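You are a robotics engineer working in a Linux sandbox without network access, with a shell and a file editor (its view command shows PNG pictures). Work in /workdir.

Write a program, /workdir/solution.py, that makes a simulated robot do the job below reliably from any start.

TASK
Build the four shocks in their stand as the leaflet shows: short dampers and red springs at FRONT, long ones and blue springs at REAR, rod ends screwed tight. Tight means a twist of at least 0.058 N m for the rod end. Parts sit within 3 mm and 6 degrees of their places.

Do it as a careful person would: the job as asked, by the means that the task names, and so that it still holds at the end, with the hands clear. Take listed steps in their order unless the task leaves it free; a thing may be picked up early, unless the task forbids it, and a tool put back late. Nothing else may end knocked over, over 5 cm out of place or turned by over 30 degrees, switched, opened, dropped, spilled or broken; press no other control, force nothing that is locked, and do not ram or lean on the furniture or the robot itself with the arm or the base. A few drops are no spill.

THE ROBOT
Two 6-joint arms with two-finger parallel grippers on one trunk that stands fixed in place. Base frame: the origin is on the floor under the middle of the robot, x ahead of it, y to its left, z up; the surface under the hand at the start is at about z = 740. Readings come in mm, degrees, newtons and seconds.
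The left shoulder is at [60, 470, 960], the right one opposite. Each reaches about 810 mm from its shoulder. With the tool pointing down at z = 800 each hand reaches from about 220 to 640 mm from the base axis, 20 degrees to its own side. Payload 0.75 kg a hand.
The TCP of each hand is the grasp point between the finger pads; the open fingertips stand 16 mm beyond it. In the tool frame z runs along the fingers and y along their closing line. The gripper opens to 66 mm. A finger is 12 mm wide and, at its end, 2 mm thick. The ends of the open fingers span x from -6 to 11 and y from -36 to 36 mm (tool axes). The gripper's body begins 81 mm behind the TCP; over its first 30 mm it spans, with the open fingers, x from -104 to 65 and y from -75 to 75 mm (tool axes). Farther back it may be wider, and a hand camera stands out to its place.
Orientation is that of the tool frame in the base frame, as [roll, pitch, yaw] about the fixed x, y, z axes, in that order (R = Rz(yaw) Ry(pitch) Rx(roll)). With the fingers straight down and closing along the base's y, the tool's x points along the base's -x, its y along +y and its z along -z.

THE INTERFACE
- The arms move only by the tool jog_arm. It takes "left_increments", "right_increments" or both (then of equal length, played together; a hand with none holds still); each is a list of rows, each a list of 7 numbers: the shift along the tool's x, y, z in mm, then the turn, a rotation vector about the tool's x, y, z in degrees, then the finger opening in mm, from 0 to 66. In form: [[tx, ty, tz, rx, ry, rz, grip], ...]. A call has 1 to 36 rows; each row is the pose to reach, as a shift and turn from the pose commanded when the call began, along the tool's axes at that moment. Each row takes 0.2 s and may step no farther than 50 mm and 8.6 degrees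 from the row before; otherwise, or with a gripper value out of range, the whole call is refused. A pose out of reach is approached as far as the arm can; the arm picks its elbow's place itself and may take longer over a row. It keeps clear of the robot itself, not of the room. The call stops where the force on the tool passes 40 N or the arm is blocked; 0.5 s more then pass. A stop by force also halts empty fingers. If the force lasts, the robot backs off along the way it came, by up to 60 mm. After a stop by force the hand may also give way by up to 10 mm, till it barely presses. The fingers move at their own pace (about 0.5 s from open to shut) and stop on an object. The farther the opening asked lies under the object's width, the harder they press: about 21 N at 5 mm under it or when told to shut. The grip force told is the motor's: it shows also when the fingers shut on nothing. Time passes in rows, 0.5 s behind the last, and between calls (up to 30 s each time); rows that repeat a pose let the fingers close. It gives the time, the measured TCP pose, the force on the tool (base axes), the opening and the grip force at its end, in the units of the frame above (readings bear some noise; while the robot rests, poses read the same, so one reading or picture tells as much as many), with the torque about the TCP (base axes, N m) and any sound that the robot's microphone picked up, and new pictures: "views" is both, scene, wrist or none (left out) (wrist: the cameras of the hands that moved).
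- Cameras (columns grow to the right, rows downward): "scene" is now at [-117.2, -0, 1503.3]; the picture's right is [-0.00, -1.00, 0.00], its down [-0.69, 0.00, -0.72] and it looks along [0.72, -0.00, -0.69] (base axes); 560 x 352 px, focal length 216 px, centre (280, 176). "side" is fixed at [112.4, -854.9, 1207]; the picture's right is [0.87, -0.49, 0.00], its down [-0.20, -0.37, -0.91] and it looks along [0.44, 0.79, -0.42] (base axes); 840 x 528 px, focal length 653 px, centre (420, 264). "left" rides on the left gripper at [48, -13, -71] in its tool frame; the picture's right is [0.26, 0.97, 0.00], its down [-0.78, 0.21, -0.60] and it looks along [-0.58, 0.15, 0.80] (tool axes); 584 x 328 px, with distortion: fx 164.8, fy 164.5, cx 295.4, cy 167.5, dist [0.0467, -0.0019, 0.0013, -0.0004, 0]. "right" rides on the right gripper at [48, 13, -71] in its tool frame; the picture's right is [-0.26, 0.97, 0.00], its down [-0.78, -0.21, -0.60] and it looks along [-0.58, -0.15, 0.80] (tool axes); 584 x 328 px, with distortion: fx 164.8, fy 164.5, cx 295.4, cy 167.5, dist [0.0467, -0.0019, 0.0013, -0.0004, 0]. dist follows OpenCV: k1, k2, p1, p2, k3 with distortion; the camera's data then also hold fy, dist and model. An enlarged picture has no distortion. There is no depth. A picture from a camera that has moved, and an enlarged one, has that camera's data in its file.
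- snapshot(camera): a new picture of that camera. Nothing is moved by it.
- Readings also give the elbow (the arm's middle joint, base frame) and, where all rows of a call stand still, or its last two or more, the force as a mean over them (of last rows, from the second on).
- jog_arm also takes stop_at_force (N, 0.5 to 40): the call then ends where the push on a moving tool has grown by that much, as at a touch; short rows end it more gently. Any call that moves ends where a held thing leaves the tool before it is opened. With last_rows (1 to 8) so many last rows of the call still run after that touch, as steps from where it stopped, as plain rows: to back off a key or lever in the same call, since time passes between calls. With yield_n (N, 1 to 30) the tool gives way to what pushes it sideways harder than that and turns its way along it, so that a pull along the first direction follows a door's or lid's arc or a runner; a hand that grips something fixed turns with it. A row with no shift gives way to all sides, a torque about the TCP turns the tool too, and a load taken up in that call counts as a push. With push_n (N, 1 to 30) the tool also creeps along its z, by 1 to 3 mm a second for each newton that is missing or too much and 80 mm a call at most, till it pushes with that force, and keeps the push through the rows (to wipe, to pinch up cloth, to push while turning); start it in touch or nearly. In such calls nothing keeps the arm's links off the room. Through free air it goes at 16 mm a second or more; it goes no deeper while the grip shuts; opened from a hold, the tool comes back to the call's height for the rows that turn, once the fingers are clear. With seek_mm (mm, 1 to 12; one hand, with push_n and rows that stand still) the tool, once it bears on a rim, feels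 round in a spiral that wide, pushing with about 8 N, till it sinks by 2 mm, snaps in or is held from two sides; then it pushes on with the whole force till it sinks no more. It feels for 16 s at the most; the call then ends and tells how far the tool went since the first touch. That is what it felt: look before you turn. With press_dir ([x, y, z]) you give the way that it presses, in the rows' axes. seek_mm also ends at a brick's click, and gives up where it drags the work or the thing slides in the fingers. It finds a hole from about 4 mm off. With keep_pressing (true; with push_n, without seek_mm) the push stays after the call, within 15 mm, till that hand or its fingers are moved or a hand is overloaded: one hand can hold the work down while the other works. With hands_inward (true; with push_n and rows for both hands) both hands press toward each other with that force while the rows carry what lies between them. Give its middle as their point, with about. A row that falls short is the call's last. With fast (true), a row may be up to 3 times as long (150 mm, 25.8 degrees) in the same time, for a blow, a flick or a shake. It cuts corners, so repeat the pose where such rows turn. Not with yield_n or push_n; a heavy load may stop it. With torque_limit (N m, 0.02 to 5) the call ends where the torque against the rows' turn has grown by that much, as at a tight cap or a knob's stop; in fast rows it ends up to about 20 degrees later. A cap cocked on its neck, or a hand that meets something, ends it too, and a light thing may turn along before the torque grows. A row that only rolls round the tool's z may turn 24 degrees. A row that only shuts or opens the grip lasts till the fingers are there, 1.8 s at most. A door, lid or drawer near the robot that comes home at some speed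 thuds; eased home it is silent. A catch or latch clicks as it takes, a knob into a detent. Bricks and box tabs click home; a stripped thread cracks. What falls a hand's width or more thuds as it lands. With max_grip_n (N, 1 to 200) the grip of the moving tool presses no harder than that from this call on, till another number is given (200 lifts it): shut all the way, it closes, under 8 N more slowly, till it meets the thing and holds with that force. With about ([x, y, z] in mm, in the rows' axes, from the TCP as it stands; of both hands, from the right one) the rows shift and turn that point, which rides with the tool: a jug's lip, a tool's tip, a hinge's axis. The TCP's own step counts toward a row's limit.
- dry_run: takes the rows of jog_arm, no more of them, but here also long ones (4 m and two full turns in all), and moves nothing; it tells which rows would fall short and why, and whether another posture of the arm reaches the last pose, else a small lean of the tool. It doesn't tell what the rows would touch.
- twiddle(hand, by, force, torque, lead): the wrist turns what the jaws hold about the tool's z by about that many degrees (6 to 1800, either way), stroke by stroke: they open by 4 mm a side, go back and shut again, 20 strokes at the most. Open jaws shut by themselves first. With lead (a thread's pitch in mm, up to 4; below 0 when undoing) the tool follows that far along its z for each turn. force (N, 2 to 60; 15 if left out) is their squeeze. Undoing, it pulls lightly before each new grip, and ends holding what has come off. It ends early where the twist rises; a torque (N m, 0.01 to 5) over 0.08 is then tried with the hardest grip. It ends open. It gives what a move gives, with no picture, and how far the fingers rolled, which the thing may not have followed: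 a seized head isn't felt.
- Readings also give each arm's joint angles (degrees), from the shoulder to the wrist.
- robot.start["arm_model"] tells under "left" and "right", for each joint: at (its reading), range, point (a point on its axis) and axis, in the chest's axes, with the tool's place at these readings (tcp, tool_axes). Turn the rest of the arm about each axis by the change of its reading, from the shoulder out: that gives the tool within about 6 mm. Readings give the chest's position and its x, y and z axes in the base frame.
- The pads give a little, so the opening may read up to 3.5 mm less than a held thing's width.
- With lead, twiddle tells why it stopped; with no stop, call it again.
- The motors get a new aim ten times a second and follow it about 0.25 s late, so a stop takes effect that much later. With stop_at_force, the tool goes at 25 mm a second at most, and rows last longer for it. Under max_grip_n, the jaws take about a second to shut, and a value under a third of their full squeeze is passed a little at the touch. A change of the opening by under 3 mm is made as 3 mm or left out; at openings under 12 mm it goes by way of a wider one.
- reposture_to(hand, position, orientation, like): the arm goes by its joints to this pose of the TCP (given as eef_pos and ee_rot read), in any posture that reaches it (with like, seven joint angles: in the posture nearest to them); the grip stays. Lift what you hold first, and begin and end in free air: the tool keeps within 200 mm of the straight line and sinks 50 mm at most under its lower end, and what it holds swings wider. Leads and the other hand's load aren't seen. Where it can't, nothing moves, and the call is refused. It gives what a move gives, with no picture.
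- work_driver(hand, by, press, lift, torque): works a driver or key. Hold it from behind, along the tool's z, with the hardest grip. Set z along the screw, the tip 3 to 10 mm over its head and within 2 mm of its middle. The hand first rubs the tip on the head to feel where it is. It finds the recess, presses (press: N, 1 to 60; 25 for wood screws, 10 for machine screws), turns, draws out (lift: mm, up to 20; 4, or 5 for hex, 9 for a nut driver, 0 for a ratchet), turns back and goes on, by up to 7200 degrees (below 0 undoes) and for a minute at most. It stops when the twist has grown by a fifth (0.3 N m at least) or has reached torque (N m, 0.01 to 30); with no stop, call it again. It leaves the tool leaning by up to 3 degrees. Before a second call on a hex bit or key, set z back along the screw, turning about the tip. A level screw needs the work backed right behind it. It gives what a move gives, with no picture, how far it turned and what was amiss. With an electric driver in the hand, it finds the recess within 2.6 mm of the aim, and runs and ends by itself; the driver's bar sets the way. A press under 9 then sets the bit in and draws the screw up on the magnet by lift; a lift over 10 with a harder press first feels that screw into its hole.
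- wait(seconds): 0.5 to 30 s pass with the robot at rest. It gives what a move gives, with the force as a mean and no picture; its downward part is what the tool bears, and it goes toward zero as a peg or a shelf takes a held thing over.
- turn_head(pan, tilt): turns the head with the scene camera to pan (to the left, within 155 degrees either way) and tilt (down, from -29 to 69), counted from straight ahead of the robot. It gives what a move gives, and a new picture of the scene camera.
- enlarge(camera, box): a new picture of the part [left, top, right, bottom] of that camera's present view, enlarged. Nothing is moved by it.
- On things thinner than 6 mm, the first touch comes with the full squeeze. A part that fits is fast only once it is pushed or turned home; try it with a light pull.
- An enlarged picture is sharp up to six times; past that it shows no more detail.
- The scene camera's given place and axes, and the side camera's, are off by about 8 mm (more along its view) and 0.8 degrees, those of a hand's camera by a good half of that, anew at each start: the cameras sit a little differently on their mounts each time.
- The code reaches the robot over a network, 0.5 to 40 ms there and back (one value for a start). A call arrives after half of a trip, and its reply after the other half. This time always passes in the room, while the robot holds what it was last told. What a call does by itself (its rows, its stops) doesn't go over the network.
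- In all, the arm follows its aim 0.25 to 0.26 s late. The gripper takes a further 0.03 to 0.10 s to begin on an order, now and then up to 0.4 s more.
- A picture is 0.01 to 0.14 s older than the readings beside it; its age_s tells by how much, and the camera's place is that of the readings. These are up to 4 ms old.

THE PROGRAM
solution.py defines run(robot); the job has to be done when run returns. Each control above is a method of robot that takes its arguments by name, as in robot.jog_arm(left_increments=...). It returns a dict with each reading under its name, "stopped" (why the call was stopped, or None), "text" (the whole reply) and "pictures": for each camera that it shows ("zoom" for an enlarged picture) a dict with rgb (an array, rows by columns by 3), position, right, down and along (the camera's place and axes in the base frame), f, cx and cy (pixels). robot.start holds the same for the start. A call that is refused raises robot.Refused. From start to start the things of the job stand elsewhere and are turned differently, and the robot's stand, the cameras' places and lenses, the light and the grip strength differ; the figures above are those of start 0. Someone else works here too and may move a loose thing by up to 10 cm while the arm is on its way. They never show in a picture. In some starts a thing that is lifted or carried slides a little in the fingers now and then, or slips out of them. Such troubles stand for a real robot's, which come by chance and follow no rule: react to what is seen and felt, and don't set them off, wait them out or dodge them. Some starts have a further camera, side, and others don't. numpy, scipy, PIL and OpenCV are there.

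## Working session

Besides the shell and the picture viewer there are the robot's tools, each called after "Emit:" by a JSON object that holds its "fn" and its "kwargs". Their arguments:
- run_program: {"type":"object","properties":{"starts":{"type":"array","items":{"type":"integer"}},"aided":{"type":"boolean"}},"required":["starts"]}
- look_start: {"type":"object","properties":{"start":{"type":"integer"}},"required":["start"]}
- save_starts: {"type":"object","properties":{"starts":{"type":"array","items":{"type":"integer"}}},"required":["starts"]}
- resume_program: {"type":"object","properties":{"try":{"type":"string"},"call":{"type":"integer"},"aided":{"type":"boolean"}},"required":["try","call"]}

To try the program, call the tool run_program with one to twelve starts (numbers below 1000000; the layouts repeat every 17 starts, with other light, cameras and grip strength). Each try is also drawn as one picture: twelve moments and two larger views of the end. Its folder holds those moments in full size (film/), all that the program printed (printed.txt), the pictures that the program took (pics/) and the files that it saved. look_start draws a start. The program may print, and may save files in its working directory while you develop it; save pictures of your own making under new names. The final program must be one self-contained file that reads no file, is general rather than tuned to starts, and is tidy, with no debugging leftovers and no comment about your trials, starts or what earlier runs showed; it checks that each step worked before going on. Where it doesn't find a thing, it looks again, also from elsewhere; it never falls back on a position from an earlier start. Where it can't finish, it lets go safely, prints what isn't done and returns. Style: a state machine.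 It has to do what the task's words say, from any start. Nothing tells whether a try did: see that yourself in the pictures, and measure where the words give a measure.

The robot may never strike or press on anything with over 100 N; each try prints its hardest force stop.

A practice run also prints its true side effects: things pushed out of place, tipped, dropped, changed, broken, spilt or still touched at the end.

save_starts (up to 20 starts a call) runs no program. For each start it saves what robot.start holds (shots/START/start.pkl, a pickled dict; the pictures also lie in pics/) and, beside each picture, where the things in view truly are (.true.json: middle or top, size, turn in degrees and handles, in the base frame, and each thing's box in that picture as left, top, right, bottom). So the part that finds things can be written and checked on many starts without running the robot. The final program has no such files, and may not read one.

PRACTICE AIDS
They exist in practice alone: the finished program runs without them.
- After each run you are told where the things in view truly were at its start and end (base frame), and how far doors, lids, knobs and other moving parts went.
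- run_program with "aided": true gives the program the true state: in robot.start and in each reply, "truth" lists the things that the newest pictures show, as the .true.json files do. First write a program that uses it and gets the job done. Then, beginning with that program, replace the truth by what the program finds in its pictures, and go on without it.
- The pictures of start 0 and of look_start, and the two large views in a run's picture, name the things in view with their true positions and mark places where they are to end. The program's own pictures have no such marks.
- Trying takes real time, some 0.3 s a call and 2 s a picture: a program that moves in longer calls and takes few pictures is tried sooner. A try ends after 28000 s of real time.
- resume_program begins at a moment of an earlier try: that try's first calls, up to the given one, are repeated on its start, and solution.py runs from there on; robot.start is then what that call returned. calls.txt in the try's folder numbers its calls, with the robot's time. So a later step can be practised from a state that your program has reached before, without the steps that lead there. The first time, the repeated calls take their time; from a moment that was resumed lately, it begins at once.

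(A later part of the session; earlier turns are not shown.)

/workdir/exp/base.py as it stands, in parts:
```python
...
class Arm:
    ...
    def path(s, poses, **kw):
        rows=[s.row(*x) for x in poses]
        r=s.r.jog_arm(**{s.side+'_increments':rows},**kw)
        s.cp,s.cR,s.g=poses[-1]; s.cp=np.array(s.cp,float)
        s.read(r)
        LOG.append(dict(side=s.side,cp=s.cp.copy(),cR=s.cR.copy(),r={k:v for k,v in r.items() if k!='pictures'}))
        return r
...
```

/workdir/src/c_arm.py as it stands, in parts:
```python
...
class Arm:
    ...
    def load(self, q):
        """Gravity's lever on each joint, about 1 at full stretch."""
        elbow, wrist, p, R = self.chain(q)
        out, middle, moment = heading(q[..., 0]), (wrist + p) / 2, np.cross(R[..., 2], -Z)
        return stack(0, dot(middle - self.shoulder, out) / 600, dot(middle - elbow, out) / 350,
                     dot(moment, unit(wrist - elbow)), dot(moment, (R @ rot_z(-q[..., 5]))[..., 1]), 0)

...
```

```bash
cd /workdir && cat src/c_arm.py
```

```text
# ---------------------------------------------------------------- arms

class Arm:
    """One arm: its kinematics, their calibration, and moves that allow for the joints' friction.

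    Joint vectors hold waist, shoulder, elbow, forearm roll, wrist pitch and wrist roll.
    """

    # Standard errors of the joint zeros, the camera's seat, the base's place, the links' flex and the base's tilt.
    DOUBT = np.r_[[3.0] * 6, [4.0] * 3, [0.5] * 3, 50.0, 50.0, 10.0, [1.0] * 3, 0.3, 0.3]
    PLAY = np.array([0.18, 1.1, 0.55, 0.3, 0.3, 0.2])

    def __init__(self, robot, side):
        self.robot, self.side = robot, side
        start = robot.start
        model = start["arm_model"][side]
        used = [0, 1, 3, 4, 5, 6]
        shoulder, elbow, wrist = np.array(model["point"])[[1, 3, 5]]
        self.shoulder = shoulder + start["chest position"]
        self.lengths = norm(np.array([elbow - shoulder, wrist - elbow, model["tcp"] - wrist]))
        bend = angle(elbow - shoulder, Z) * np.sign((elbow - shoulder)[:2] @ (wrist - shoulder)[:2]) - model["at"][1]
        self.mirror = model["axis"][0][2]
        self.signs = np.array([self.mirror, 1, 1, self.mirror, 1, self.mirror])
        self.zeros = np.array([0, bend, -bend, 0, 0, 0])
        self.limits = np.array(model["range"])[used] + self.zeros[:, None]
        self.limits[2, 0], self.limits[4, 0] = 4.0, 2.0
        self.used = used
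        self.calibration = np.zeros(len(self.DOUBT))
        self.sightings = []
        self.drift = np.zeros(6)
        self.read(start)
        self.aim = self.forward(self.q)
        self.grip = self.gap
        camera, (p, R) = View(start["pictures"][side]), self.aim
        self.camera_seat = R.T @ (camera.p - p), R.T @ camera.R
        # Per joint: lag = sag + sag per load + direction * (play + play per load).
        self.friction = np.array([[0.0, 0.0, play, 0.0] for play in self.PLAY])
        self.friction_doubt = np.array([np.diag([0.5, 0.5, 0.06, 0.06]) * play ** 2 for play in self.PLAY])

    # --- kinematics as the motors read them

    def chain(self, q):
        upper = rot_z(q[..., 0]) @ rot_y(q[..., 1])
        fore = upper @ rot_y(q[..., 2])
        R = fore @ rot_z(q[..., 3]) @ rot_y(q[..., 4]) @ rot_z(q[..., 5])
        elbow = self.shoulder + self.lengths[0] * upper[..., 2]
        wrist = elbow + self.lengths[1] * fore[..., 2]
        return elbow, wrist, wrist + self.lengths[2] * R[..., 2], R

    def forward(self, q):
        return self.chain(q)[2:]

    def inverse(self, p, R):
        a, b, c = self.lengths
        d = p - c * R[..., 2] - self.shoulder
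        elbow = np.degrees(np.arccos(np.clip((dot(d, d) - a * a - b * b) / (2 * a * b), -1, 1)))
        waist = atan2(d[..., 1], d[..., 0])
        shoulder = atan2(norm(d[..., :2]), d[..., 2]) - atan2(b * sin(elbow), a + b * cos(elbow))
        M = (rot_z(waist) @ rot_y(shoulder + elbow)).mT @ R
        return stack(waist, shoulder, elbow, atan2(M[..., 1, 2], M[..., 0, 2]),
                     atan2(norm(M[..., :2, 2]), M[..., 2, 2]), atan2(M[..., 2, 1], -M[..., 2, 0]))

    def load(self, q):
        """Gravity's lever on each joint, about 1 at full stretch."""
        elbow, wrist, p, R = self.chain(q)
        out, middle, moment = heading(q[..., 0]), (wrist + p) / 2, np.cross(R[..., 2], -Z)
        return stack(0, dot(middle - self.shoulder, out) / 600, dot(middle - elbow, out) / 350,
                     dot(moment, unit(wrist - elbow)), dot(moment, (R @ rot_z(-q[..., 5]))[..., 1]), 0)

    # --- calibrated kinematics

    def flex(self, q, c):
        return c[:6] + np.r_[0, c[15], c[16], c[17], c[17], 0] * self.load(q)

    def to_world(self, p, c):
        return self.shoulder + (p - self.shoulder) @ rot([c[18], c[19], 0]).T + c[12:15] - MAT_HEIGHT * Z

    def model_pose(self, q, c):
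        p, R = self.forward(q + self.flex(q, c))
        return self.to_world(p, c), rot([c[18], c[19], 0]) @ R

    def camera_in_tool(self, c=None):
        c = self.calibration if c is None else c
        return self.camera_seat[0] + c[6:9], rot(c[9:12]) @ self.camera_seat[1]

    def pose(self):
        """The hand's true pose in the world."""
        p, R = self.model_pose(self.q, self.calibration)
        return p + self.drift[:3], rot(self.drift[3:]) @ R

    def camera(self):
        (p, R), (seat, axes) = self.pose(), self.camera_in_tool()
        return p + R @ seat, R @ axes

    def joints(self, p, R):
        """The joint readings at which the hand truly has this pose."""
        c = self.calibration
        tilt = rot([c[18], c[19], 0]).T
        place = self.shoulder + (p - self.drift[:3] + MAT_HEIGHT * Z - c[12:15] - self.shoulder) @ tilt.T
        q = self.inverse(place, tilt @ rot(-self.drift[3:]) @ R)
        return q - self.flex(q - c[:6], c)

    def margin(self, q):
        """Degrees left to the nearest joint limit or singular posture."""
        return np.minimum(q - self.limits[:, 0], self.limits[:, 1] - q).min(-1)

    def calibrate(self):
        def misfit(c):
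            seat, axes = self.camera_in_tool(c)
            rows = [c / self.DOUBT]
            for q, seen_p, seen_R, errors in self.sightings:
                p, R = self.model_pose(q, c)
                rows.append(np.r_[seen_p - p - R @ seat, rotvec(seen_R @ (R @ axes).T)]
                            / np.hypot(errors, [0.3, 0.3, 0.3, 0.08, 0.08, 0.08]))
            return np.concatenate(rows)

        fit = least_squares(misfit, self.calibration, loss="soft_l1", f_scale=2.0, x_scale=self.DOUBT, max_nfev=15)
        self.calibration, self.drift = fit.x, np.zeros(6)
        return np.abs(fit.fun[len(fit.x):]).reshape(-1, 6).max(1)

    # --- readings and pictures

    def read(self, reply):
        """Takes the joint angles from a reply, made finer by the pose that it gives."""
        q = np.array(reply[self.side + "_joint angles"])[self.used] * self.signs + self.zeros
        seen_p = np.array(reply[self.side + "_eef_pos"])
        seen_R = Rotation.from_euler("xyz", reply[self.side + "_ee_rot"], degrees=True).as_matrix()

        def misfit(joints):
            p, R = self.forward(joints)
            return np.r_[(seen_p - p) / 0.06, rotvec(seen_R @ R.T) / 0.04, (q - joints) / 0.04]

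        error = misfit(q)
        slope = np.array([error - misfit(q + 0.01 * e) for e in np.eye(6)]).T / 0.01
        self.q = q + np.linalg.lstsq(slope, error, rcond=None)[0]
        self.gap = reply[self.side + "_finger_gap"]
        self.reply = reply

    def placed(self, picture, mat=None):
        """The picture as a view in the world; the pose read with it brings the joints up to date."""
        view = View(picture, mat)
        R = view.R @ self.camera_seat[1].T
        p = view.p - R @ self.camera_seat[0]
        self.q = self.q + wrap(self.inverse(p, R) - self.inverse(*self.forward(self.q)))
        view.p, view.R = self.camera()
        p, R = self.pose()
        for finger in finger_points(self.gap, zs=(16, 0, -20, -40, -54)):
            view.block(finger @ R.T + p, 0.6 * view.scale(p))
        return view

    def look(self, doubt=1.0):
        """A wide picture; where it shows the grid, the hand's pose is corrected by it."""
        view = self.placed(self.robot.snapshot(camera=self.side)["pictures"][self.side])
        view.errors = GridLocator(view).locate(doubt)
        if view.errors is not None and doubt <= 1:
            p, R = self.camera()
            known = np.array([0.6, 0.6, 0.6, 0.15, 0.15, 0.15]) ** 2
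            gain = known / (known + view.errors ** 2)
            turn = gain[3:] * rotvec(view.R @ R.T)
            shift = gain[:3] * (view.p - p) + np.cross(np.radians(turn), self.pose()[0] - p)
            self.drift = self.drift + np.r_[shift, turn]
            view.p, view.R = self.camera()
        return view

    def zoom(self, wide, points, margin=6.0, most=6.0):
        """An enlarged picture that holds these world points with a margin (mm) round them."""
        points = np.atleast_2d(points)
        wide.p, wide.R = self.camera()
        local = (points - wide.p) @ wide.R
        uv = wide.pixels(local)
        pad = margin * wide.focal[0] / max(local[:, 2].min(), 20.0)
        middle = (uv.min(0) + uv.max(0)) / 2
        half = wide.size / 2 * np.clip(((np.ptp(uv, axis=0) + 2 * pad) / wide.size).max(), 1 / most, 0.9)
        middle = np.clip(middle, half, wide.size - half)
        box = [int(round(x)) for x in np.r_[middle - half, middle + half]]
        return self.placed(self.robot.enlarge(camera=self.side, box=box)["pictures"]["zoom"], wide.mat)

    # --- moves

    def lag_terms(self, q, direction):
        load = self.load(q)
        return np.c_[np.ones(6), load, direction, direction * np.abs(load)]

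    def lag(self, q, direction):
        """How far the command has to lead the joints while they slide that way (0: stay put)."""
        return (self.friction * self.lag_terms(q, direction)).sum(1)

    def jitter(self):
        """Standard error, in each joint, of the aim that the motors get."""
        p, R = self.forward(self.q)
        shaken = [self.inverse(p + 0.3 * e, R) for e in np.eye(3)] + [self.inverse(p, rot(0.17 * e) @ R) for e in np.eye(3)]
        return norm(wrap(np.array(shaken) - self.inverse(p, R)).T)

    def learn_friction(self, lag, direction, slid):
        terms, jitter = self.lag_terms(self.q, direction), self.jitter()
        for j in np.flatnonzero(slid):
            doubt = self.friction_doubt[j] + np.diag([1.0, 0.2, 0.1, 0.0]) * (0.04 * self.PLAY[j]) ** 2
            variance = terms[j] @ doubt @ terms[j] + jitter[j] ** 2 + (0.1 * self.PLAY[j]) ** 2
            surprise = lag[j] - self.friction[j] @ terms[j]
            gain = doubt @ terms[j] / (variance * max(1.0, surprise ** 2 / variance / 4))
            self.friction[j] += gain * surprise
            self.friction_doubt[j] = doubt - np.outer(gain, terms[j] @ doubt)

    def send(self, commands, **options):
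        """Plays (joints, opening) commands, one a row, with rows put between those too far apart."""
        poses, (p0, R0), grip0 = [], self.aim, self.grip
        for q, grip in commands:
            p, R = self.forward(np.clip(q, self.limits[:, 0] + 0.05, self.limits[:, 1] - 0.05))
            turn = rotvec(R0.T @ R)
            steps = int(max(norm(p - p0) / 48, norm(turn) / 8.4)) + 1
            poses += [(p0 + (p - p0) * k / steps, R0 @ rot(turn * k / steps), grip) for k in range(1, steps + 1)]
            p0, R0 = p, R
        while poses:
            count = len(poses) if len(poses) <= 36 else min(36, len(poses) - 6)
            (p0, R0), batch, poses = self.aim, poses[:count], poses[count:]
            far = [k for k, pose in enumerate(batch) if norm(rotvec(R0.T @ pose[1])) > 150]
            if far:
                batch, poses = batch[:far[0]], batch[far[0]:] + poses
            rows = [[*map(float, np.r_[R0.T @ (p - p0), rotvec(R0.T @ R)]), float(grip)] for p, R, grip in batch]
            reply = self.robot.jog_arm(**{self.side + "_increments": rows}, **options)
            self.aim, self.grip = batch[-1][:2], batch[-1][2]
            self.read(reply)
            if reply["stopped"]:
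                self.aim = self.forward(self.q)
                return reply["stopped"]
        return None

    def anchor(self, q):
        """Goes to a posture by an absolute command, after which the aim is known exactly."""
        p, R = self.forward(q)
        joints = np.zeros(7)
        joints[self.used] = (q - self.zeros) * self.signs
        self.read(self.robot.reposture_to(hand=self.side, position=p.tolist(), like=joints.tolist(),
                                          orientation=Rotation.from_matrix(R).as_euler("xyz", degrees=True).tolist()))
        self.aim = p, R

    def glide(self, path, grip=None, dwell=3, free=True):
        """Follows a list of joint postures and ends with the command in the middle of the joints' play."""
        grip = self.grip if grip is None else grip
        commands, last, direction = [], self.q, np.zeros(6)
        travel = np.zeros(6)
        for q in path:
            step = q - last
            moving = np.abs(step) > 0.02
            turned = moving & (np.sign(step) != direction)
            direction = np.where(moving, np.sign(step), direction)
            travel = np.where(turned, 0, travel) + np.where(moving, np.abs(step), 0)
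            last = np.where(moving, q, last)
            commands.append((q + self.lag(q, direction), grip))
        goal, pushed = path[-1], commands[-1][0]
        before = self.q
        stopped = self.send(commands + commands[-1:] * dwell + [(goal + self.lag(goal, np.zeros(6)), grip)])
        if free and not stopped:
            slid = np.where(travel > 0.3, True, (self.q - before) * direction > 0.06) & (direction != 0)
            self.learn_friction(pushed - self.q, direction, slid & (np.abs(self.q - goal) < 2.5))
        return stopped

    def line(self, poses, step=25.0, start=None):
        """Joint postures along straight pieces through these poses."""
        path, (p0, R0) = [], start or self.pose()
        for p, R in poses:
            turn = rotvec(R0.T @ R)
            steps = int(max(norm(p - p0) / step, norm(turn) / min(7.0, step))) + 1
            path += [self.joints(p0 + (p - p0) * k / steps, R0 @ rot(turn * k / steps)) for k in range(1, steps + 1)]
            p0, R0 = p, R
        return path

    def sweep(self, q0, q1):
        """Postures along a straight line in the joints."""
        steps = int(max(np.abs(q1 - q0) / [3.5, 3.5, 4, 5, 5, 6.5])) + 1
        return [q0 + (q1 - q0) * k / steps for k in range(1, steps + 1)]

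    def swing(self, p, R, grip=None):
        return self.glide(self.sweep(self.q, self.joints(p, R)), grip)

    def move(self, p, R, grip=None, step=25.0, free=True):
        return self.glide(self.line([(p, R)], step), grip, free=free)

    def settle(self, p, R, within=0.4, tries=6, point=np.zeros(3), weights=(1, 1, 0.5)):
        """Corrects the pose until that point of the tool is within so many mm of its place."""
        for attempt in range(tries + 1):
            now_p, now_R = self.pose()
            error = norm((p + R @ point - now_p - now_R @ point) * weights)
            if attempt == tries or error < within and norm(rotvec(R @ now_R.T)) < 1.0:
                return error
            self.move(p, R)

    def squeeze(self, opening):
        """Works the fingers alone; returns the gap that they come to."""
        self.read(self.robot.jog_arm(**{self.side + "_increments": [[0.0] * 6 + [float(opening)]] * 2}))
        self.grip = opening
        return self.gap

    def in_tool(self, view):
        """Puts a view of what this hand holds now into the tool's frame."""
        p, R = self.pose()
        view.p, view.R = R.T @ (view.p - p), R.T @ view.R
        return view
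```

```bash
cd /workdir && cat src/d_parts.py src/d_sight.py src/e_plan.py
```

```text
# ---------------------------------------------------------------- the parts and the gripper

def ring(radius, z, count=32):
    a = np.arange(count) * 360.0 / count
    return stack(radius * cos(a), radius * sin(a), z)


def lathe(*profile):
    """Corner points of a convex turned piece with these (radius, height) steps."""
    return np.concatenate([ring(radius, z) for radius, z in profile])


def eye(z, *profile):
    """A turned piece on edge at that height, with its bore along x."""
    return lathe(*profile)[:, ::-1] + z * Z


def block(xs, ys, zs, step):
    """Points over the surface of a box."""
    axes = [np.linspace(low, high, int((high - low) / step) + 2) for low, high in (xs, ys, zs)]
    points = np.stack(np.meshgrid(*axes), -1).reshape(-1, 3)
    return points[((points == points.min(0)) | (points == points.max(0))).any(1)]


PAD = np.array([2.7, 0.0, 11.0])    # middle of the fingertips' pads in the tool frame
FINGER = np.array([[-68, -30, 26, 5, 31], [-40, -27, 26, 4, 29], [-20, -18, 18, 3, 19],
                   [0, -9, 12, 1, 9], [16, -2, 8, 0, 2]], float)    # z, x from, x to, y from, y to
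HAND = [((-40, 30), (-76, 76), (-108, -68)), ((-45, 28), (-32, 32), (-240, -108)),
        ((-117, -55), (-28, 28), (-152, -92)), ((40, 70), (-24, 24), (-88, -60))]
HAND_POINTS = np.concatenate([block(*box, step=18) for box in HAND])


def finger_points(gap, zs=(16, 12, 7, 1, -6, -14, -22, -31, -40, -54, -68)):
    x0, x1, y0, y1 = (np.interp(zs, FINGER[:, 0], column) for column in FINGER.T[1:])
    finger = np.concatenate([stack(x, y + gap / 2, zs) for x in (x0, (x0 + x1) / 2, x1) for y in (y0, y1)])
    return finger, finger * [1, -1, 1]


def gripper_points(gap):
    return np.concatenate([*finger_points(gap), HAND_POINTS])


class Shape:
    """Convex pieces of one colour, and covers that may hide some of their outline.

    On a creased shape each piece's outline also shows against the pieces listed after it.
    """

    def __init__(self, colour, pieces, covers=(), solid=True, creased=False):
        self.colour, self.pieces, self.covers = colour, list(pieces), list(covers)
        self.solid, self.creased, self.roughness = solid, creased, 0.06 if solid else 0.3


def damper_shape(extra, tab=False):
    pieces = [lathe((9.75, 35), (9.75, 64.5 + extra), (6.7, 66.8 + extra)), lathe((6.7, 66.8 + extra), (5.8, 73 + extra))]
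    if tab:
        pieces.append(np.array([[x * sx, y * sy, z] for x, y, z in ((2.5, 4, 0), (3.5, 6, 4), (3.5, 6, 14.7))
                                for sx in (-1, 1) for sy in (-1, 1)]))
    return Shape("black", pieces, [lathe((11.5, 14.7), (11.5, 24.5)), lathe((13, 28), (13, 35))])


CUP = Shape("white", [lathe((12.5, 8.5), (7, 14)), lathe((12.5, 4.5), (12.5, 8.5))], creased=True)
ROD_END = Shape("black", [lathe((5.1, 0), (5.5, 0.4), (5.5, 9.7), (3.7, 13)),
                          eye(18, (6.1, -3.7), (7, -2.9), (7, 2.9), (6.1, 3.7))])


class Part:
    """A part with its foot at p and its axis along R's z; an eye's bore runs along R's x."""

    def __init__(self, kind, long, p, R=np.eye(3)):
        self.kind, self.long, self.p, self.R = kind, long, np.array(p, float), R
        extra = 16.0 * long
        # Outline as (radius, top) steps, height and width at which it is gripped, and the opening for that.
        self.steps, self.waist, self.width, self.opening = {
            "damper": ([(13, 35), (9.75, 73 + extra), (2, 108 + extra)], 54 + extra, 19.5, 30),
            "spring": ([(12.5, 58 + extra)], 44 + extra, 25, 36),
            "cup": ([(12.5, 9), (9.5, 14)], 8.5, 25, 36),
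            "rod end": ([(7, 25)], 18, 14, 26)}[kind]
        self.height = self.steps[-1][1]
        self.shape = {"damper": damper_shape(extra), "cup": CUP, "rod end": ROD_END,
                      "spring": Shape("blue" if long else "red", [lathe((11.9, 0.3), (11.9, 57.7 + extra))], solid=False)}[kind]

    def at(self, height):
        return self.p + height * self.R[:, 2]

    def upright(self):
        return self.R[2, 2] > 0.9

    def posts(self):
        """The part as upright posts: rows of x, y, radius and top."""
        if self.upright():
            return [[*self.at(top)[:2], radius, self.at(top)[2]] for radius, top in self.steps]
        rows = []
        for height in np.linspace(3, self.height - 3, int(self.height / 9) + 1):
            radius = next(radius for radius, top in self.steps if top >= height)
            rows.append([*self.at(height)[:2], radius, self.at(height)[2] + radius])
        return rows


class Obstacles:
    """Everything on the mat as upright posts and slabs; higher is always clearer."""

    def __init__(self, posts, slabs):
        self.posts, self.slabs = np.array(posts, float).reshape(-1, 4), slabs

    def ceiling(self):
        return max(self.posts[:, 3].max(initial=0), 60.0) + 14

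    def clearance(self, points):
        """The least distance from each set of points to an obstacle."""
        points = points.astype(np.float32)
        low, high = points.reshape(-1, 3).min(0) - 30, points.reshape(-1, 3).max(0) + 30
        x, y, z = np.moveaxis(points, -1, 0)
        least = np.full(points.shape[:-2], 30.0)

        def distance(aside, above):
            outside = np.hypot(np.maximum(aside, 0), np.maximum(above, 0))
            return (outside + np.minimum(np.maximum(aside, above), 0)).min(-1)

        for px, py, radius, top in self.posts.astype(np.float32):
            if low[0] < px < high[0] and low[1] < py < high[1] and low[2] < top:
                least = np.minimum(least, distance(np.hypot(x - px, y - py) - radius, z - top))
        for middle, yaw, half, top, slope in self.slabs:
            u, v = np.moveaxis((points[..., :2] - middle[:2]) @ rot_z(yaw)[:2, :2], -1, 0)
            aside = np.maximum(np.abs(u - slope * z) - half[0], np.abs(v) - half[1])
            least = np.minimum(least, distance(aside, z - top))
        return least


# ---------------------------------------------------------------- fitting shapes to pictures

def evidence(view, shape, point):
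    """Where the picture has the shape's colour; a spring's coils are closed into one patch."""
    colour = view.colour(shape.colour)
    if shape.solid:
        return colour
    reach = 7.0 * view.scale(point)
    key = shape.colour, round(np.log(reach) * 4)
    if key not in view.maps:
        pad = int(reach) + 2
        away = cv2.distanceTransform(np.pad(colour < 0.5, pad, constant_values=True).astype(np.uint8), cv2.DIST_L2, 5)
        depth = cv2.distanceTransform((away < reach).astype(np.uint8), cv2.DIST_L2, 5)[pad:-pad, pad:-pad]
        view.maps[key] = cv2.GaussianBlur(ramp(depth - reach, -1.0, 1.0).astype(np.float32), (0, 0), 1.0)
    return view.maps[key]


def outline(view, shape, p, R, spacing=0.8):
    """Points of the shape (in its own frame) that make its outline in the view, and the outward normals."""
    hulls = []
    for points in shape.pieces + shape.covers:
        uv = view.project(points @ R.T + p)
        order = cv2.convexHull(uv.astype(np.float32), returnPoints=False)[:, 0]
        along = np.roll(uv[order], -1, 0) - uv[order]
        hulls.append((points[order], uv[order], unit(along[:, ::-1] * [1, -1]), norm(along)))
    found, scale = [], view.scale(p)
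    for k, (points, uv, normals, lengths) in enumerate(hulls[:len(shape.pieces)]):
        ends = np.cumsum(lengths)
        at = np.arange(0, ends[-1], max(spacing * scale, ends[-1] / 150))
        edge = np.searchsorted(ends, at, "right")
        share = ((ends[edge] - at) / lengths[edge])[:, None]
        spots = share * points[edge] + (1 - share) * np.roll(points, -1, 0)[edge]
        beyond = view.project(spots @ R.T + p) + 0.3 * scale * normals[edge]
        free = np.ones(len(at), bool)
        for _, corners, outward, _ in hulls[:k] + ([] if shape.creased else hulls[k + 1:]):
            free &= (beyond @ outward.T - dot(corners, outward)).max(1) > 0
        found.append((spots[free], normals[edge][free]))
    return [np.concatenate(column) for column in zip(*found)]


def match(view, shape, p, R, shifts=np.zeros((1, 3)), gap=1.5):
    """For each shift of the pose: how far the shape's colour is inside its outline and not outside (1 at best)."""
    points, normals = outline(view, shape, p, R, spacing=1.6)
    if len(points) < 5:
        return np.zeros(len(shifts))
    step = max(gap * view.scale(p), 1.5) * normals
    uv = view.project(points @ R.T + p + shifts[:, None])
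    colour = evidence(view, shape, p)
    seen = view.inside(uv + step) * (1 - sample(view.blocked, uv + step)) * (1 - sample(view.blocked, uv - step))
    inner, outer = sample(colour, uv - step), sample(colour, uv + step)
    return (seen * inner * (1 - (0.5 if shape.creased else 0.8) * outer)).sum(1) / np.maximum(seen.sum(1), 0.45 * len(points))


def spread(radius, step, axes=(X, Y)):
    """Shifts that fill a disc."""
    ticks = step * np.arange(-int(radius / step), int(radius / step) + 1)
    shifts = np.stack(np.meshgrid(ticks, ticks), -1).reshape(-1, 2)
    return shifts[norm(shifts) <= radius] @ np.array(axes)


def search(view, shape, poses, shifts):
    """The best of these poses under the best of these shifts, as (score, p, R)."""
    best = (-1.0, None, None)
    for p, R in poses:
        scores = match(view, shape, p, R, shifts)
        if scores.max() > best[0]:
            best = scores.max(), p + shifts[scores.argmax()], R
    return best


def edges(view, shape, p, R, reach):
    """The outline's points in view, their normals, and where along these the picture has the shape's edge."""
    points, normals = outline(view, shape, p, R)
    scale = view.scale(p)
    uv = view.project(points @ R.T + p)
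    side = int(max(0.35 * scale, 2))
    span = int(max(reach * scale, 2))
    band = uv[:, None] + normals[:, None] * np.arange(-span - side, span + side + 1)[:, None]
    near = slice(span, span + 2 * side + 1)
    seen = view.inside(band[:, near]).all(1) & (sample(view.blocked, band[:, near]).max(1) < 0.5)
    points, normals, uv, band = points[seen], normals[seen], uv[seen], band[seen]
    colour = sample(evidence(view, shape, p), band)
    values = np.sqrt(sample(view.rgb, band) / view.mat[1]) if shape.solid else colour[..., None]
    slope = norm(ndimage.gaussian_filter1d(values, max(1.0, 0.08 * scale), axis=1, order=1, mode="nearest"))
    usable = view.inside(band, 2) * (1 - sample(view.blocked, band))
    strength = (slope * usable)[:, side:-side] * colour[:, :-2 * side] * (1 - (0.4 if shape.creased else 0.9) * colour[:, 2 * side:])
    strength *= 1 - 0.4 * np.linspace(-1, 1, 2 * span + 1) ** 2
    peak, rows = strength[:, 1:-1].argmax(1) + 1, np.arange(len(points))
    before, top, after = (slope[rows, peak + side + k] for k in (-1, 0, 1))
    fine = np.clip(0.5 * (before - after) / np.minimum(before - 2 * top + after, -1e-6), -1, 1)
    quality = np.minimum(strength[rows, peak] / 0.012, 1) ** 2
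    return points, normals, dot(uv, normals) + peak - span + fine, quality


def fit(views, shape, p, R, doubt, pivot=None, frame=np.eye(3), start=None, reaches=(2.5, 1.5, 0.8, 0.5)):
    """Refines a pose by the shape's edges in the views; returns it and the share of the outline that fits.

    doubt holds the standard errors of the given pose: shifts along the frame's axes and turns round the pivot.
    """
    pivot, doubt = p if pivot is None else pivot, np.array(doubt, float)

    def posed(x):
        turn = rot(frame @ x[3:])
        return pivot + turn @ (p - pivot) + frame @ x[:3], turn @ R

    x, share = np.zeros(6), 0.0
    if start is not None:
        x[3:] = rotvec(start[1] @ R.T) @ frame
        x[:3] = (start[0] - posed(x)[0]) @ frame
    for reach in reaches:
        found = [(view, *edges(view, shape, *posed(x), reach)) for view in views]
        quality = np.concatenate([item[4] for item in found])
        if len(quality) < 10:
            return *posed(x), 0.0

        def misfit(x):
            now_p, now_R = posed(x)
            return np.concatenate([(seen - dot(view.project(points @ now_R.T + now_p), normals)) / view.scale(p)
                                   for view, points, normals, seen, _ in found])

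        noise = np.concatenate([np.full(len(item[1]), shape.roughness + 0.5 / item[0].scale(p)) for item in found])
        for step in range(4):
            error = misfit(x)
            slope = np.array([error - misfit(x + 0.01 * e) for e in np.eye(6)]).T / 0.01
            weight = quality / (2 * noise) ** 2 / (1 + (error / np.maximum(reach * 0.6 ** step, 1.5 * noise)) ** 2) ** 2
            x = x + np.linalg.solve(slope.T @ (slope * weight[:, None]) + np.diag(doubt ** -2),
                                    slope.T @ (weight * error) - x / doubt ** 2)
        share = ((np.abs(misfit(x)) < 0.15 + 1.5 * noise) & (quality > 0.3)).mean()
    return *posed(x), share


# ---------------------------------------------------------------- grasp planning

TILTS = np.arange(-35.0, 61.0, 5.0)
SPINS = np.arange(-180.0, 180.0, 7.5)
NEVER = 1000.0


def hand_pose(p, R, height, spin, tilt):
    """The tool's pose with its pads that high on the axis of a part at (p, R)."""
    tool = R @ attitude(spin, tilt)
    return p + height * R[:, 2] - tool @ PAD, tool


def posture_cost(arm, p, R):
    """Grows as the arm nears a joint limit, full stretch or a straight wrist."""
    q = arm.joints(p, R)
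    room = stack(arm.margin(q) / 10, (q[..., 2] - 12) / 24, (q[..., 4] - 12) / 18).min(-1)
    return np.where(room > 0.15, 10 * np.clip(1 - room, 0, 1) ** 2, NEVER) + np.abs(q[..., 3]) / 90


def access_cost(arm, obstacles, p, R, lift, gap, allowed=True):
    """Cost of coming straight down by lift to each pose and working there with that opening."""
    cost = np.where(allowed, np.max([posture_cost(arm, p + h * Z, R) for h in np.linspace(0, lift, 4)], 0), NEVER)
    fit = cost < NEVER
    if fit.any():
        points = gripper_points(gap) @ R[fit].mT + p[fit][:, None]
        floor = points[..., 2] - np.where(gripper_points(gap)[:, 2] > 5, -6.0, 1.0)
        room = np.minimum(obstacles.clearance(points), floor.min(1))
        cost[fit] += np.where(room > 1.0, 14 * np.clip(1 - room / 8, 0, 1) ** 2, NEVER)
    return cost


def grasp_costs(arm, obstacles, part, p, R, gap, tilts=TILTS, allowed=True):
    """Cost by tilt and spin of holding the part at the pose (p, R), from and back to clear height."""
    hand_p, hand_R = hand_pose(p, R, part.waist, SPINS[None], tilts[:, None])
    level = np.abs(hand_R[..., 2, 1]) < 0.2
    return access_cost(arm, obstacles, hand_p, hand_R, max(obstacles.ceiling() - p[2], 20), gap, level & allowed)
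```

```bash
cd /workdir && cat dev/common.py dev/ops.py dev/t5.py exp/lib.py sh.py build.sh; ls runs exp; cat runs/012_start0/printed.txt | head -50
```

```text
import pickle,time
np.set_printoptions(precision=2,suppress=True,linewidth=200)
def calib(robot):
    arms=[Arm(robot,'right'),Arm(robot,'left')]
    for A in arms: A.anchor(A.joints(np.array([300,-A.mirror*330,280.]),attitude(0,0)))
    for A in arms:
        m=A.mirror; t=time.process_time()
        for k,(x,y,z,az,ln) in enumerate([(330,330,170,20,0),(330,330,170,-60,0),(330,330,170,100,0),(300,80,170,55,0),(400,50,180,50,35),(380,150,170,85,30),(400,300,170,-15,30),(430,420,170,10,25),(400,420,170,10,-20),(520,100,180,40,20),(250,420,300,0,0)]):
            A.swing(np.array([x,-m*y,z*1.]),attitude(m*az,ln))
            if k==10: break
            v=A.look(9.0 if len(A.sightings)<1 else 4.5 if len(A.sightings)<3 else 3.0)
            if v.errors is None: print('miss',k); continue
            A.sightings.append((A.q,v.p,v.R,v.errors)); r=A.calibrate()
        print(A.side,r.max(),A.calibration[12:15],time.process_time()-t)
    return arms
def park(A):
    p,R=A.pose()
    if p[2]<200: A.move(np.r_[p[:2],200],R)
    A.swing(np.array([250,-A.mirror*420,300.]),attitude(0,0))
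def dump(v): return dict(v.__dict__,rgb=v.rgb.astype(np.uint8),blocked=v.blocked.astype(np.uint8),maps={})
import os,sys
FLOG=[]; PICS={}
_lf=Arm.learn_friction
def _lf2(self,lag,direction,slid):
    FLOG.append((self.side,self.q.copy(),lag,direction,slid,self.load(self.q),self.lag(self.q,direction),self.jitter())); _lf(self,lag,direction,slid)
Arm.learn_friction=_lf2
class Count:
    def __init__(s,robot,n=0): s.r=robot; s.n=n; s.start=robot.start; s.Refused=robot.Refused
    def __getattr__(s,k):
        f=getattr(s.__dict__['r'],k)
        def g(**a):
            s.n+=1; return f(**a)
        return g
def checkpoint(name,obj,robot):
    import io
    class Pk(pickle.Pickler):
        def persistent_id(s,o): return 'robot' if o is robot else o.__name__ if isinstance(o,type) and o.__name__ in globals() and o.__module__==Count.__module__ else None
    with open('ck_%s.pkl'%name,'wb') as f: Pk(f).dump((robot.n,obj))
    print('checkpoint',name,robot.n)
def restore(path,robot):
    class Up(pickle.Unpickler):
        def persistent_load(s,k): return robot if k=='robot' else globals()[k]
    robot.n,obj=Up(open(path,'rb')).load(); return obj
def keep(name,v,shape=None,p=None,R=None):
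    PICS['%02d %s'%(len(PICS),name)]=(dump(v),None if shape is None else outline(v,shape,p,R)[0]@R.T+p)
def flush(): pickle.dump((PICS,FLOG),open('log.pkl','wb'))
class Lab:
    def __init__(s,robot):
        s.robot=robot; s.Rr,s.L=calib(robot)
        parts=[Part('damper',l,[x,y,7.3],rot_z(0)) for l,x,y,a in [(0,596,191,-100),(0,597,287,-93),(1,596,239,-86),(1,595,143,-79)]]
        parts+=[Part('spring',l,[x,y,0]) for l,x,y in [(0,484,225),(0,359,242),(1,400,164),(1,509,155)]]
        parts+=[Part('cup',0,[x,y,0]) for x,y in [(481,-481),(553,-74),(305,-265),(447,-57)]]
        parts+=[Part('rod end',0,[x,y,13.5],rot_z(a+90)) for x,y,a in [(545,-289,-97),(549,-331,-87),(553,-372,-77)]]
        s.parts=parts
        s.slabs=[(np.array([506.8,-49]),0,(23,121),22,0),(np.array([596,215]),0,(20,100),22,0),(np.array([549,-351]),5,(18,90),14,0),(np.array([740,0]),0,(50,200),300,0.3)]
        s.slots=[np.array([506.8,-49+d,7.3]) for d in (86.25,28.75,-28.75,-86.25)]
    def obst(s,ex): return Obstacles([r for p in s.parts if p is not ex for r in p.posts()],s.slabs)
    def other(s,A): return s.L if A is s.Rr else s.Rr
    def sight(s,A,part,radius=10,doubt=(20,20,.4,.5,.5,20),name='sight'):
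        w=A.look(); z=A.zoom(w,[part.at(0),part.at(part.height)] if part.kind!='damper' else [part.at(35),part.at(part.height)],radius+10)
        sc,p,R=search(z,part.shape,[(part.p,part.R)],spread(radius,1.0)); p,R,sh=fit([z],part.shape,p,R,doubt)
        print(name,part.kind,'%.2f %.2f'%(sc,sh),p-part.p,rotvec(R@part.R.T)); keep(name,z,part.shape,p,R); part.p,part.R=p,R
    def pick(s,A,part,tilt,allowed=True):
        c=grasp_costs(A,s.obst(part),part,part.p,part.R,part.opening,np.array([tilt],float),allowed)[0]; spin=SPINS[c.argmin()]
        p,R=hand_pose(part.p,part.R,part.waist,spin,tilt); print('pick',part.kind,'%.1f'%c.min(),spin,tilt); assert c.min()<NEVER
        A.swing(p+(145-part.p[2])*Z,R,part.opening); A.move(p+(part.height-part.waist+15)*Z,R); s.sight(A,part)
        p=part.at(part.waist)-R@PAD; e=A.settle(p,R,1.0,4); hp,hR=A.pose(); part.seat=hR.T@(part.p-hp),hR.T@part.R
        print('err %.2f'%e,'gap',A.squeeze(0)); A.move(hp+(145-part.p[2])*Z,hR)
    def held(s,A,part,observe=(),yaws=(0,)):
        w=A.look(); hp,hR=A.pose(); f,ax=hp+hR@part.seat[0],hR@part.seat[1]
        shape=damper_shape(16*part.long,True) if part.kind=='damper' else part.shape
        views=[A.in_tool(A.zoom(w,[f+ax[:,2]*(10 if part.kind=='damper' else 0),f+ax[:,2]*min(part.height,part.waist+20)],13))]
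        if len(observe):
            B=s.other(A); spot=np.array([370,A.mirror*-20,115.]); R=attitude(B.mirror*85,45)
            B.swing(spot+5*Z-R@[10,0,75],R); wb=B.look()
            for az in observe:
                ax=rot_z(az); hR=attitude(az,angle(part.seat[1][:,2],-Z)); A.swing(spot-hR@part.seat[0],hR); A.look(); hp,hR=A.pose(); f,ax=hp+hR@part.seat[0],hR@part.seat[1]
                views.append(A.in_tool(B.zoom(wb,[f,f+ax[:,2]*min(part.height,part.waist+5)],8)))
            park(B)
        p0,R0=part.seat; best=None
        for yaw in yaws:
            r=fit(views,shape,p0,R0@rot_z(yaw),[2,.5,2,1.5,4,1.5] if part.kind!='damper' else [2,.5,2,8,5,8],pivot=PAD)
            if best is None or r[2]>best[2]: best=r
        p,R,sh=best; print('held',part.kind,'%.2f'%sh,R0.T@(p-p0),rotvec(R0.T@R)); part.seat=p,R
        for v in views: keep('held',v,shape,p,R)
    def pose_for(s,part,foot,R):
        hR=R@part.seat[1].T; return foot-hR@part.seat[0],hR
    def place_R(s,A,part,foot,yaws):
        Rs=rot_z(np.array(yaws,float))@part.seat[1].T; ps=foot-Rs@part.seat[0]
        c=access_cost(A,s.obst(part),ps,Rs,max(145-foot[2],20),part.opening); print('place cost %.1f'%c.min(),'yaw',yaws[c.argmin()]); assert c.min()<NEVER; return rot_z(yaws[c.argmin()])
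    def put(s,A,part,foot,R,hover,press=3,within=.5,name='put'):
        p,hR=s.pose_for(part,foot,R); A.swing(p+max(145-foot[2],hover)*Z,hR); A.move(p+(hover+8)*Z,hR); w=A.look()
        e=A.settle(p+hover*Z,hR,within,8,part.seat[0],(1,1,.3)); keep(name+' hover',A.zoom(w,[foot,foot+(part.waist+hover)*Z],15))
        st=A.move(p-press*Z,hR,step=3,free=False); hp,hR2=A.pose(); print('put',part.kind,'hover err %.2f'%e,'end',hp+hR2@part.seat[0]-foot,st)
        keep(name+' down',A.zoom(w,[foot,foot+part.waist*Z],15)); part.p,part.R=foot.copy(),R; return w
    def release(s,A,part):
        A.squeeze(part.opening); p,R=A.pose(); A.move(p+(part.height-part.waist+25)*Z,R)
def run(robot):
    robot=Count(robot); s=Lab(robot); L,Rr=s.L,s.Rr; checkpoint('cal',s,robot)
    try:
        d=s.parts[1]; s.pick(L,d,40,np.abs(SPINS+35)<22); s.held(L,d,(-5,-50),(-14,-7,0,7,14))
        s.put(L,d,s.slots[1],s.place_R(L,d,s.slots[1],[0,180]),18); s.release(L,d); s.sight(L,d,4,(.5,.5,2,3,3,.1),'seated')
        p,R=L.pose(); L.move(np.r_[p[:2],200],R); checkpoint('damper',s,robot)
        sp=s.parts[4]; s.pick(L,sp,35); s.held(L,sp); foot=s.slots[1]+35*Z
        s.put(L,sp,foot,s.place_R(L,sp,foot,SPINS),42,0,1); s.release(L,sp); s.sight(L,sp,4,(1,1,3,3,3,.1),'seated'); park(L); checkpoint('spring',s,robot)
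        c=s.parts[11]; s.pick(Rr,c,30); s.held(Rr,c); foot=s.slots[1]+88.5*Z
        s.put(Rr,c,foot,s.place_R(Rr,c,foot,SPINS),23,1,1); s.release(Rr,c); s.sight(Rr,c,4,(2,2,2,3,3,.1),'seated')
        p,R=Rr.pose(); Rr.move(np.r_[p[:2],200],R); checkpoint('cup',s,robot)
    finally: flush()
import glob,json,sys,pickle,os
import numpy as np
from PIL import Image
np.set_printoptions(precision=2,suppress=True,linewidth=200)
exec(''.join(open(f).read() for f in sorted(glob.glob('/workdir/src/*.py'))))
def loadpic(f):
    p=json.load(open(f[:-4]+'.json')); p['rgb']=np.array(Image.open(f).convert('RGB')); return p
def save(ims,fn='/workdir/v/a.png',cols=2):
    ims=[np.clip(i if i.ndim==3 else np.dstack([i]*3),0,255).astype(np.uint8) for i in ims]
    h=max(i.shape[0] for i in ims); w=max(i.shape[1] for i in ims); M=np.zeros((h*((len(ims)+cols-1)//cols),w*cols,3),np.uint8)
    for k,i in enumerate(ims): M[k//cols*h:k//cols*h+i.shape[0],k%cols*w:k%cols*w+i.shape[1]]=i
    Image.fromarray(M).save(fn)
def undump(d):
    v=View.__new__(View); v.__dict__.update(d); v.rgb=v.rgb.astype(np.float32); v.maps={}
    v.blocked=d['blocked'].astype(np.float32) if 'blocked' in d else 0*v.rgb[...,0]
    if 'mat' not in d: v.mat=np.array([125,152,122.])
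    return v
def label(im,t):
    im=np.clip(im,0,255).astype(np.uint8).copy(); cv2.putText(im,t,(3,14),0,0.45,(255,255,0),1); return im
def rectify(v,foot,axis,w,z0,z1,s=12,gain=1.0):
    side=unit(np.cross(foot+axis*(z0+z1)/2-v.p,axis)); us=np.arange(-w,w,1/s); zs=np.arange(z1,z0,-1/s)
    I=np.clip(255*(np.clip(sample(v.rgb,v.project(foot+us[None,:,None]*side+zs[:,None,None]*axis)),0,255)/255)**gain,0,255).astype(np.uint8).copy()
    for z in range(int(z0)+1,int(z1)):
        r=int((z1-z)*s); cv2.line(I,(0,r),(16 if z%5==0 else 7,r),(255,255,0))
        if z%5==0: cv2.putText(I,str(z),(18,r+4),0,.4,(255,255,0)); I[r,45::6]=(255,0,0)
    for u in range(-int(w),int(w)):
        c=int((u+w)*s); cv2.line(I,(c,0),(c,16 if u%5==0 else 7),(255,255,0))
        if u%5==0: I[::6,c]=(255,0,0)
    return I
def topview(v,c,hx,hy,z,s=4,step=10):
    xs=np.arange(c[0]+hx,c[0]-hx,-1/s); ys=np.arange(c[1]+hy,c[1]-hy,-1/s)
    I=np.clip(sample(v.rgb,v.project(stack(xs[:,None],ys[None],z))),0,255).astype(np.uint8).copy()
    for x in range(int(c[0]-hx)//step*step+step,int(c[0]+hx),step): r=int((c[0]+hx-x)*s); I[r,30::5]=(255,255,0); cv2.putText(I,str(x),(0,r+4),0,.35,(255,255,0))
    for y in range(int(c[1]-hy)//step*step+step,int(c[1]+hy),step): r=int((c[1]+hy-y)*s); I[14::5,r]=(255,255,0); cv2.putText(I,str(y),(r-10,10),0,.3,(255,255,0))
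    return I
def overlay(v,shape,p,R,t='',flip=True):
    I=np.clip(v.rgb+v.blocked[...,None]*[0,0,50],0,255).astype(np.uint8).copy(); pts,n=outline(v,shape,p,R)
    for u in v.project(pts@R.T+p): cv2.circle(I,tuple(np.clip(u*16,-1e6,1e6).astype(int).tolist()),10,(255,0,255),-1,cv2.LINE_AA,4)
    return label(I[::-1,::-1] if flip else I,t)
def show(run,sel=None,cols=4,sc=0.7,fn='/workdir/v/a.png',gain=1.0):
    PICS=pickle.load(open(glob.glob('/workdir/runs/%s*/log.pkl'%run)[0],'rb'))[0]; ims=[]
    for i,(k,(d,pts)) in enumerate(PICS.items()):
        if sel is not None and not any(s==i or isinstance(s,str) and s in k for s in sel): continue
        v=undump(d); I=np.clip(255*(v.rgb/255)**gain+v.blocked[...,None]*[0,0,30],0,255).astype(np.uint8).copy()
        if pts is not None:
            for u in v.project(pts): cv2.circle(I,tuple(np.clip(u*16,-1e6,1e6).astype(int).tolist()),12,(255,0,255),-1,cv2.LINE_AA,4)
        ims.append(label(cv2.resize(I[::-1,::-1] if I.shape[1]==584 else I,None,fx=sc,fy=sc,interpolation=cv2.INTER_AREA),k))
    save(ims,fn,cols)
class FakeRobot:
    def __init__(s,n=0): s.start=pickle.load(open('/workdir/shots/%d/start.pkl'%n,'rb')); s.Refused=Exception
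def table(c,tilts,lo=-90,hi=90):
    m=(SPINS>=lo)&(SPINS<=hi); print('   ',' '.join('%3d'%x for x in SPINS[m]))
    for t,r in zip(tilts,c): print('%3d'%t,' '.join('  .' if x>=NEVER else '%3d'%x for x in r[m]))
import sys
exec(open('/workdir/exp/lib.py').read())
a=sys.argv[1:]; kw=dict(x.split('=') for x in a if '=' in x); a=[x for x in a if '=' not in x]
sel=[]
for x in a[1:]:
    if x[0].isdigit(): r=[int(t) for t in x.split('-')]; sel+=list(range(r[0],r[-1]+1))
    else: sel.append(x)
show(a[0],sel or None,int(kw.get('c',4)),float(kw.get('s',.7)),gain=float(kw.get('g',1)))
#!/bin/bash
# build.sh [dev files...]: library + given dev files -> solution.py
cat src/*.py "$@" > solution.py; python3 -m py_compile solution.py
exp:
an1.py
an2.py
an3.py
an4.py
an5.py
an6.py
an7.py
base.py
carve.py
f1.py
grid.py
kin.py
lib.py
plot.py
rect.py

runs:
002_start0
003_start0
004_start0
004_start3
004_start5
005_start5
006_start0
007_start0
007_start5
008_start0
009_start0
010_start0
011_start0
012_start0
right 1.317669703404039 [-1.31  1.37  1.6 ] 2.884563699
left 1.0764236126163125 [-2.36  1.06  0.91] 2.702507921
checkpoint cal 46
pick damper 0.6 -52.5 40
sight damper 0.87 0.89 [ 0.48 -0.6  -0.02] [ 0.12 -0.1  19.15]
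err 0.96 gap 18.2
held damper 0.65 [0.15 0.71 0.67] [ -0.12  -0.17 -22.14]
place cost 2.1 yaw 0
put damper hover err 0.56 end [ 5.58 -6.93 18.85] None
seated damper 0.06 0.06 [ 0.    4.03 -0.27] [-1.43  0.01 -0.  ]
checkpoint damper 85
pick spring 0.3 -150.0 35
sight spring 0.95 0.95 [ 0.55 -0.45 -0.26] [-0.34  0.22  0.55]
err 0.71 gap 23.9
held spring 1.00 [-3.3  -1.74 -0.12] [-1.89  2.57  0.24]
place cost 1.2 yaw 82.5
put spring hover err 0.55 end [-1.48  1.23 -3.73] None
seated spring 0.12 0.12 [-2.34  3.51 -2.91] [ 0.07 -0.57 -0.  ]
checkpoint spring 108
pick cup 0.4 -30.0 30
sight cup 0.52 0.84 [-0.4  0.9 -0.2] [-0.1  -0.12 -3.64]
err 0.41 gap 23.9
held cup 0.52 [ 0.04 -0.04  0.83] [-0.75 -0.52  0.06]
place cost 4.7 yaw 112.5
put cup hover err 0.39 end [ 0.56 -0.66 -1.31] None
seated cup 0.26 0.07 [-0.12 -2.46 -0.87] [-0.18 -2.06  0.  ]
checkpoint cup 132
```

View /workdir/start0/pics/000_side.png

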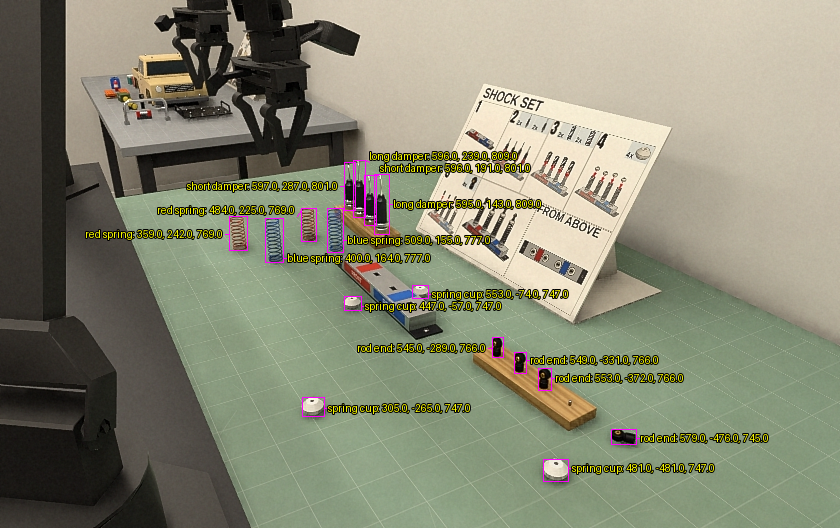

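```bash
cd /workdir && python3 sh.py 012 0-6 c=3 s=.8 && python3 - <<'E'
import json
t=json.load(open('/workdir/shots/0/pics/000_scene.true.json')) if __import__('os').path.exists('/workdir/shots/0/pics/000_scene.true.json') else None
print(type(t)); 
for x in (t if isinstance(t,list) else t.get('things',t)): print(str(x)[:230])
E
```

```text
<class 'dict'>
{'name': 'short damper', 'centre': [596.0, 191.0, 801.0], 'size': [26.0, 26.0, 108.0], 'yaw': -100.0, 'tilt': 0, 'foot_top_z': [747.0, 855.0], 'box': [235, 168, 239, 185]}
{'name': 'red spring', 'centre': [484.0, 225.0, 769.0], 'size': [25.0, 25.0, 58.0], 'yaw': -122.0, 'tilt': 0, 'foot_top_z': [740.0, 798.0], 'box': [223, 194, 231, 206]}
{'name': 'spring cup', 'centre': [481.0, -481.0, 747.0], 'size': [25.0, 25.0, 14.0], 'yaw': -16.0, 'tilt': 0, 'foot_top_z': [740.0, 754.0]}
{'name': 'short damper', 'centre': [597.0, 287.0, 801.0], 'size': [26.0, 26.0, 108.0], 'yaw': -93.0, 'tilt': 0, 'foot_top_z': [747.0, 855.0], 'box': [214, 168, 220, 185]}
{'name': 'red spring', 'centre': [359.0, 242.0, 769.0], 'size': [25.0, 25.0, 58.0], 'yaw': -51.0, 'tilt': 0, 'foot_top_z': [740.0, 798.0], 'box': [213, 218, 221, 231]}
{'name': 'spring cup', 'centre': [553.0, -74.0, 747.0], 'size': [25.0, 25.0, 14.0], 'yaw': 103.0, 'tilt': 0, 'foot_top_z': [740.0, 754.0]}
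{'name': 'long damper', 'centre': [596.0, 239.0, 809.0], 'size': [26.0, 26.0, 124.0], 'yaw': -86.0, 'tilt': 0, 'foot_top_z': [747.0, 871.0], 'box': [225, 176, 230, 185]}
{'name': 'blue spring', 'centre': [400.0, 164.0, 777.0], 'size': [25.0, 25.0, 74.0], 'yaw': 67.0, 'tilt': 0, 'foot_top_z': [740.0, 814.0], 'box': [234, 207, 242, 222]}
{'name': 'spring cup', 'centre': [305.0, -265.0, 747.0], 'size': [25.0, 25.0, 14.0], 'yaw': -77.0, 'tilt': 0, 'foot_top_z': [740.0, 754.0], 'box': [342, 236, 349, 242]}
{'name': 'long damper', 'centre': [595.0, 143.0, 809.0], 'size': [26.0, 26.0, 124.0], 'yaw': -79.0, 'tilt': 0, 'foot_top_z': [747.0, 871.0], 'box': [245, 168, 250, 185]}
{'name': 'blue spring', 'centre': [509.0, 155.0, 777.0], 'size': [25.0, 25.0, 74.0], 'yaw': 105.0, 'tilt': 0, 'foot_top_z': [740.0, 814.0], 'box': [239, 187, 247, 202]}
{'name': 'spring cup', 'centre': [447.0, -57.0, 747.0], 'size': [25.0, 25.0, 14.0], 'yaw': -5.0, 'tilt': 0, 'foot_top_z': [740.0, 754.0]}
{'name': 'rod end', 'centre': [545.0, -289.0, 766.0], 'size': [14.0, 11.0, 25.0], 'yaw': -97.0, 'tilt': 0, 'foot_top_z': [754.0, 779.0]}
{'name': 'rod end', 'centre': [549.0, -331.0, 766.0], 'size': [14.0, 11.0, 25.0], 'yaw': -87.0, 'tilt': 0, 'foot_top_z': [754.0, 779.0]}
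{'name': 'rod end', 'centre': [553.0, -372.0, 766.0], 'size': [14.0, 11.0, 25.0], 'yaw': -77.0, 'tilt': 0, 'foot_top_z': [754.0, 779.0]}
{'name': 'rod end', 'centre': [579.0, -476.0, 745.0], 'size': [14.0, 11.0, 25.0], 'yaw': -148.0, 'tilt': 95, 'foot_top_z': [738.0, 752.0]}
```

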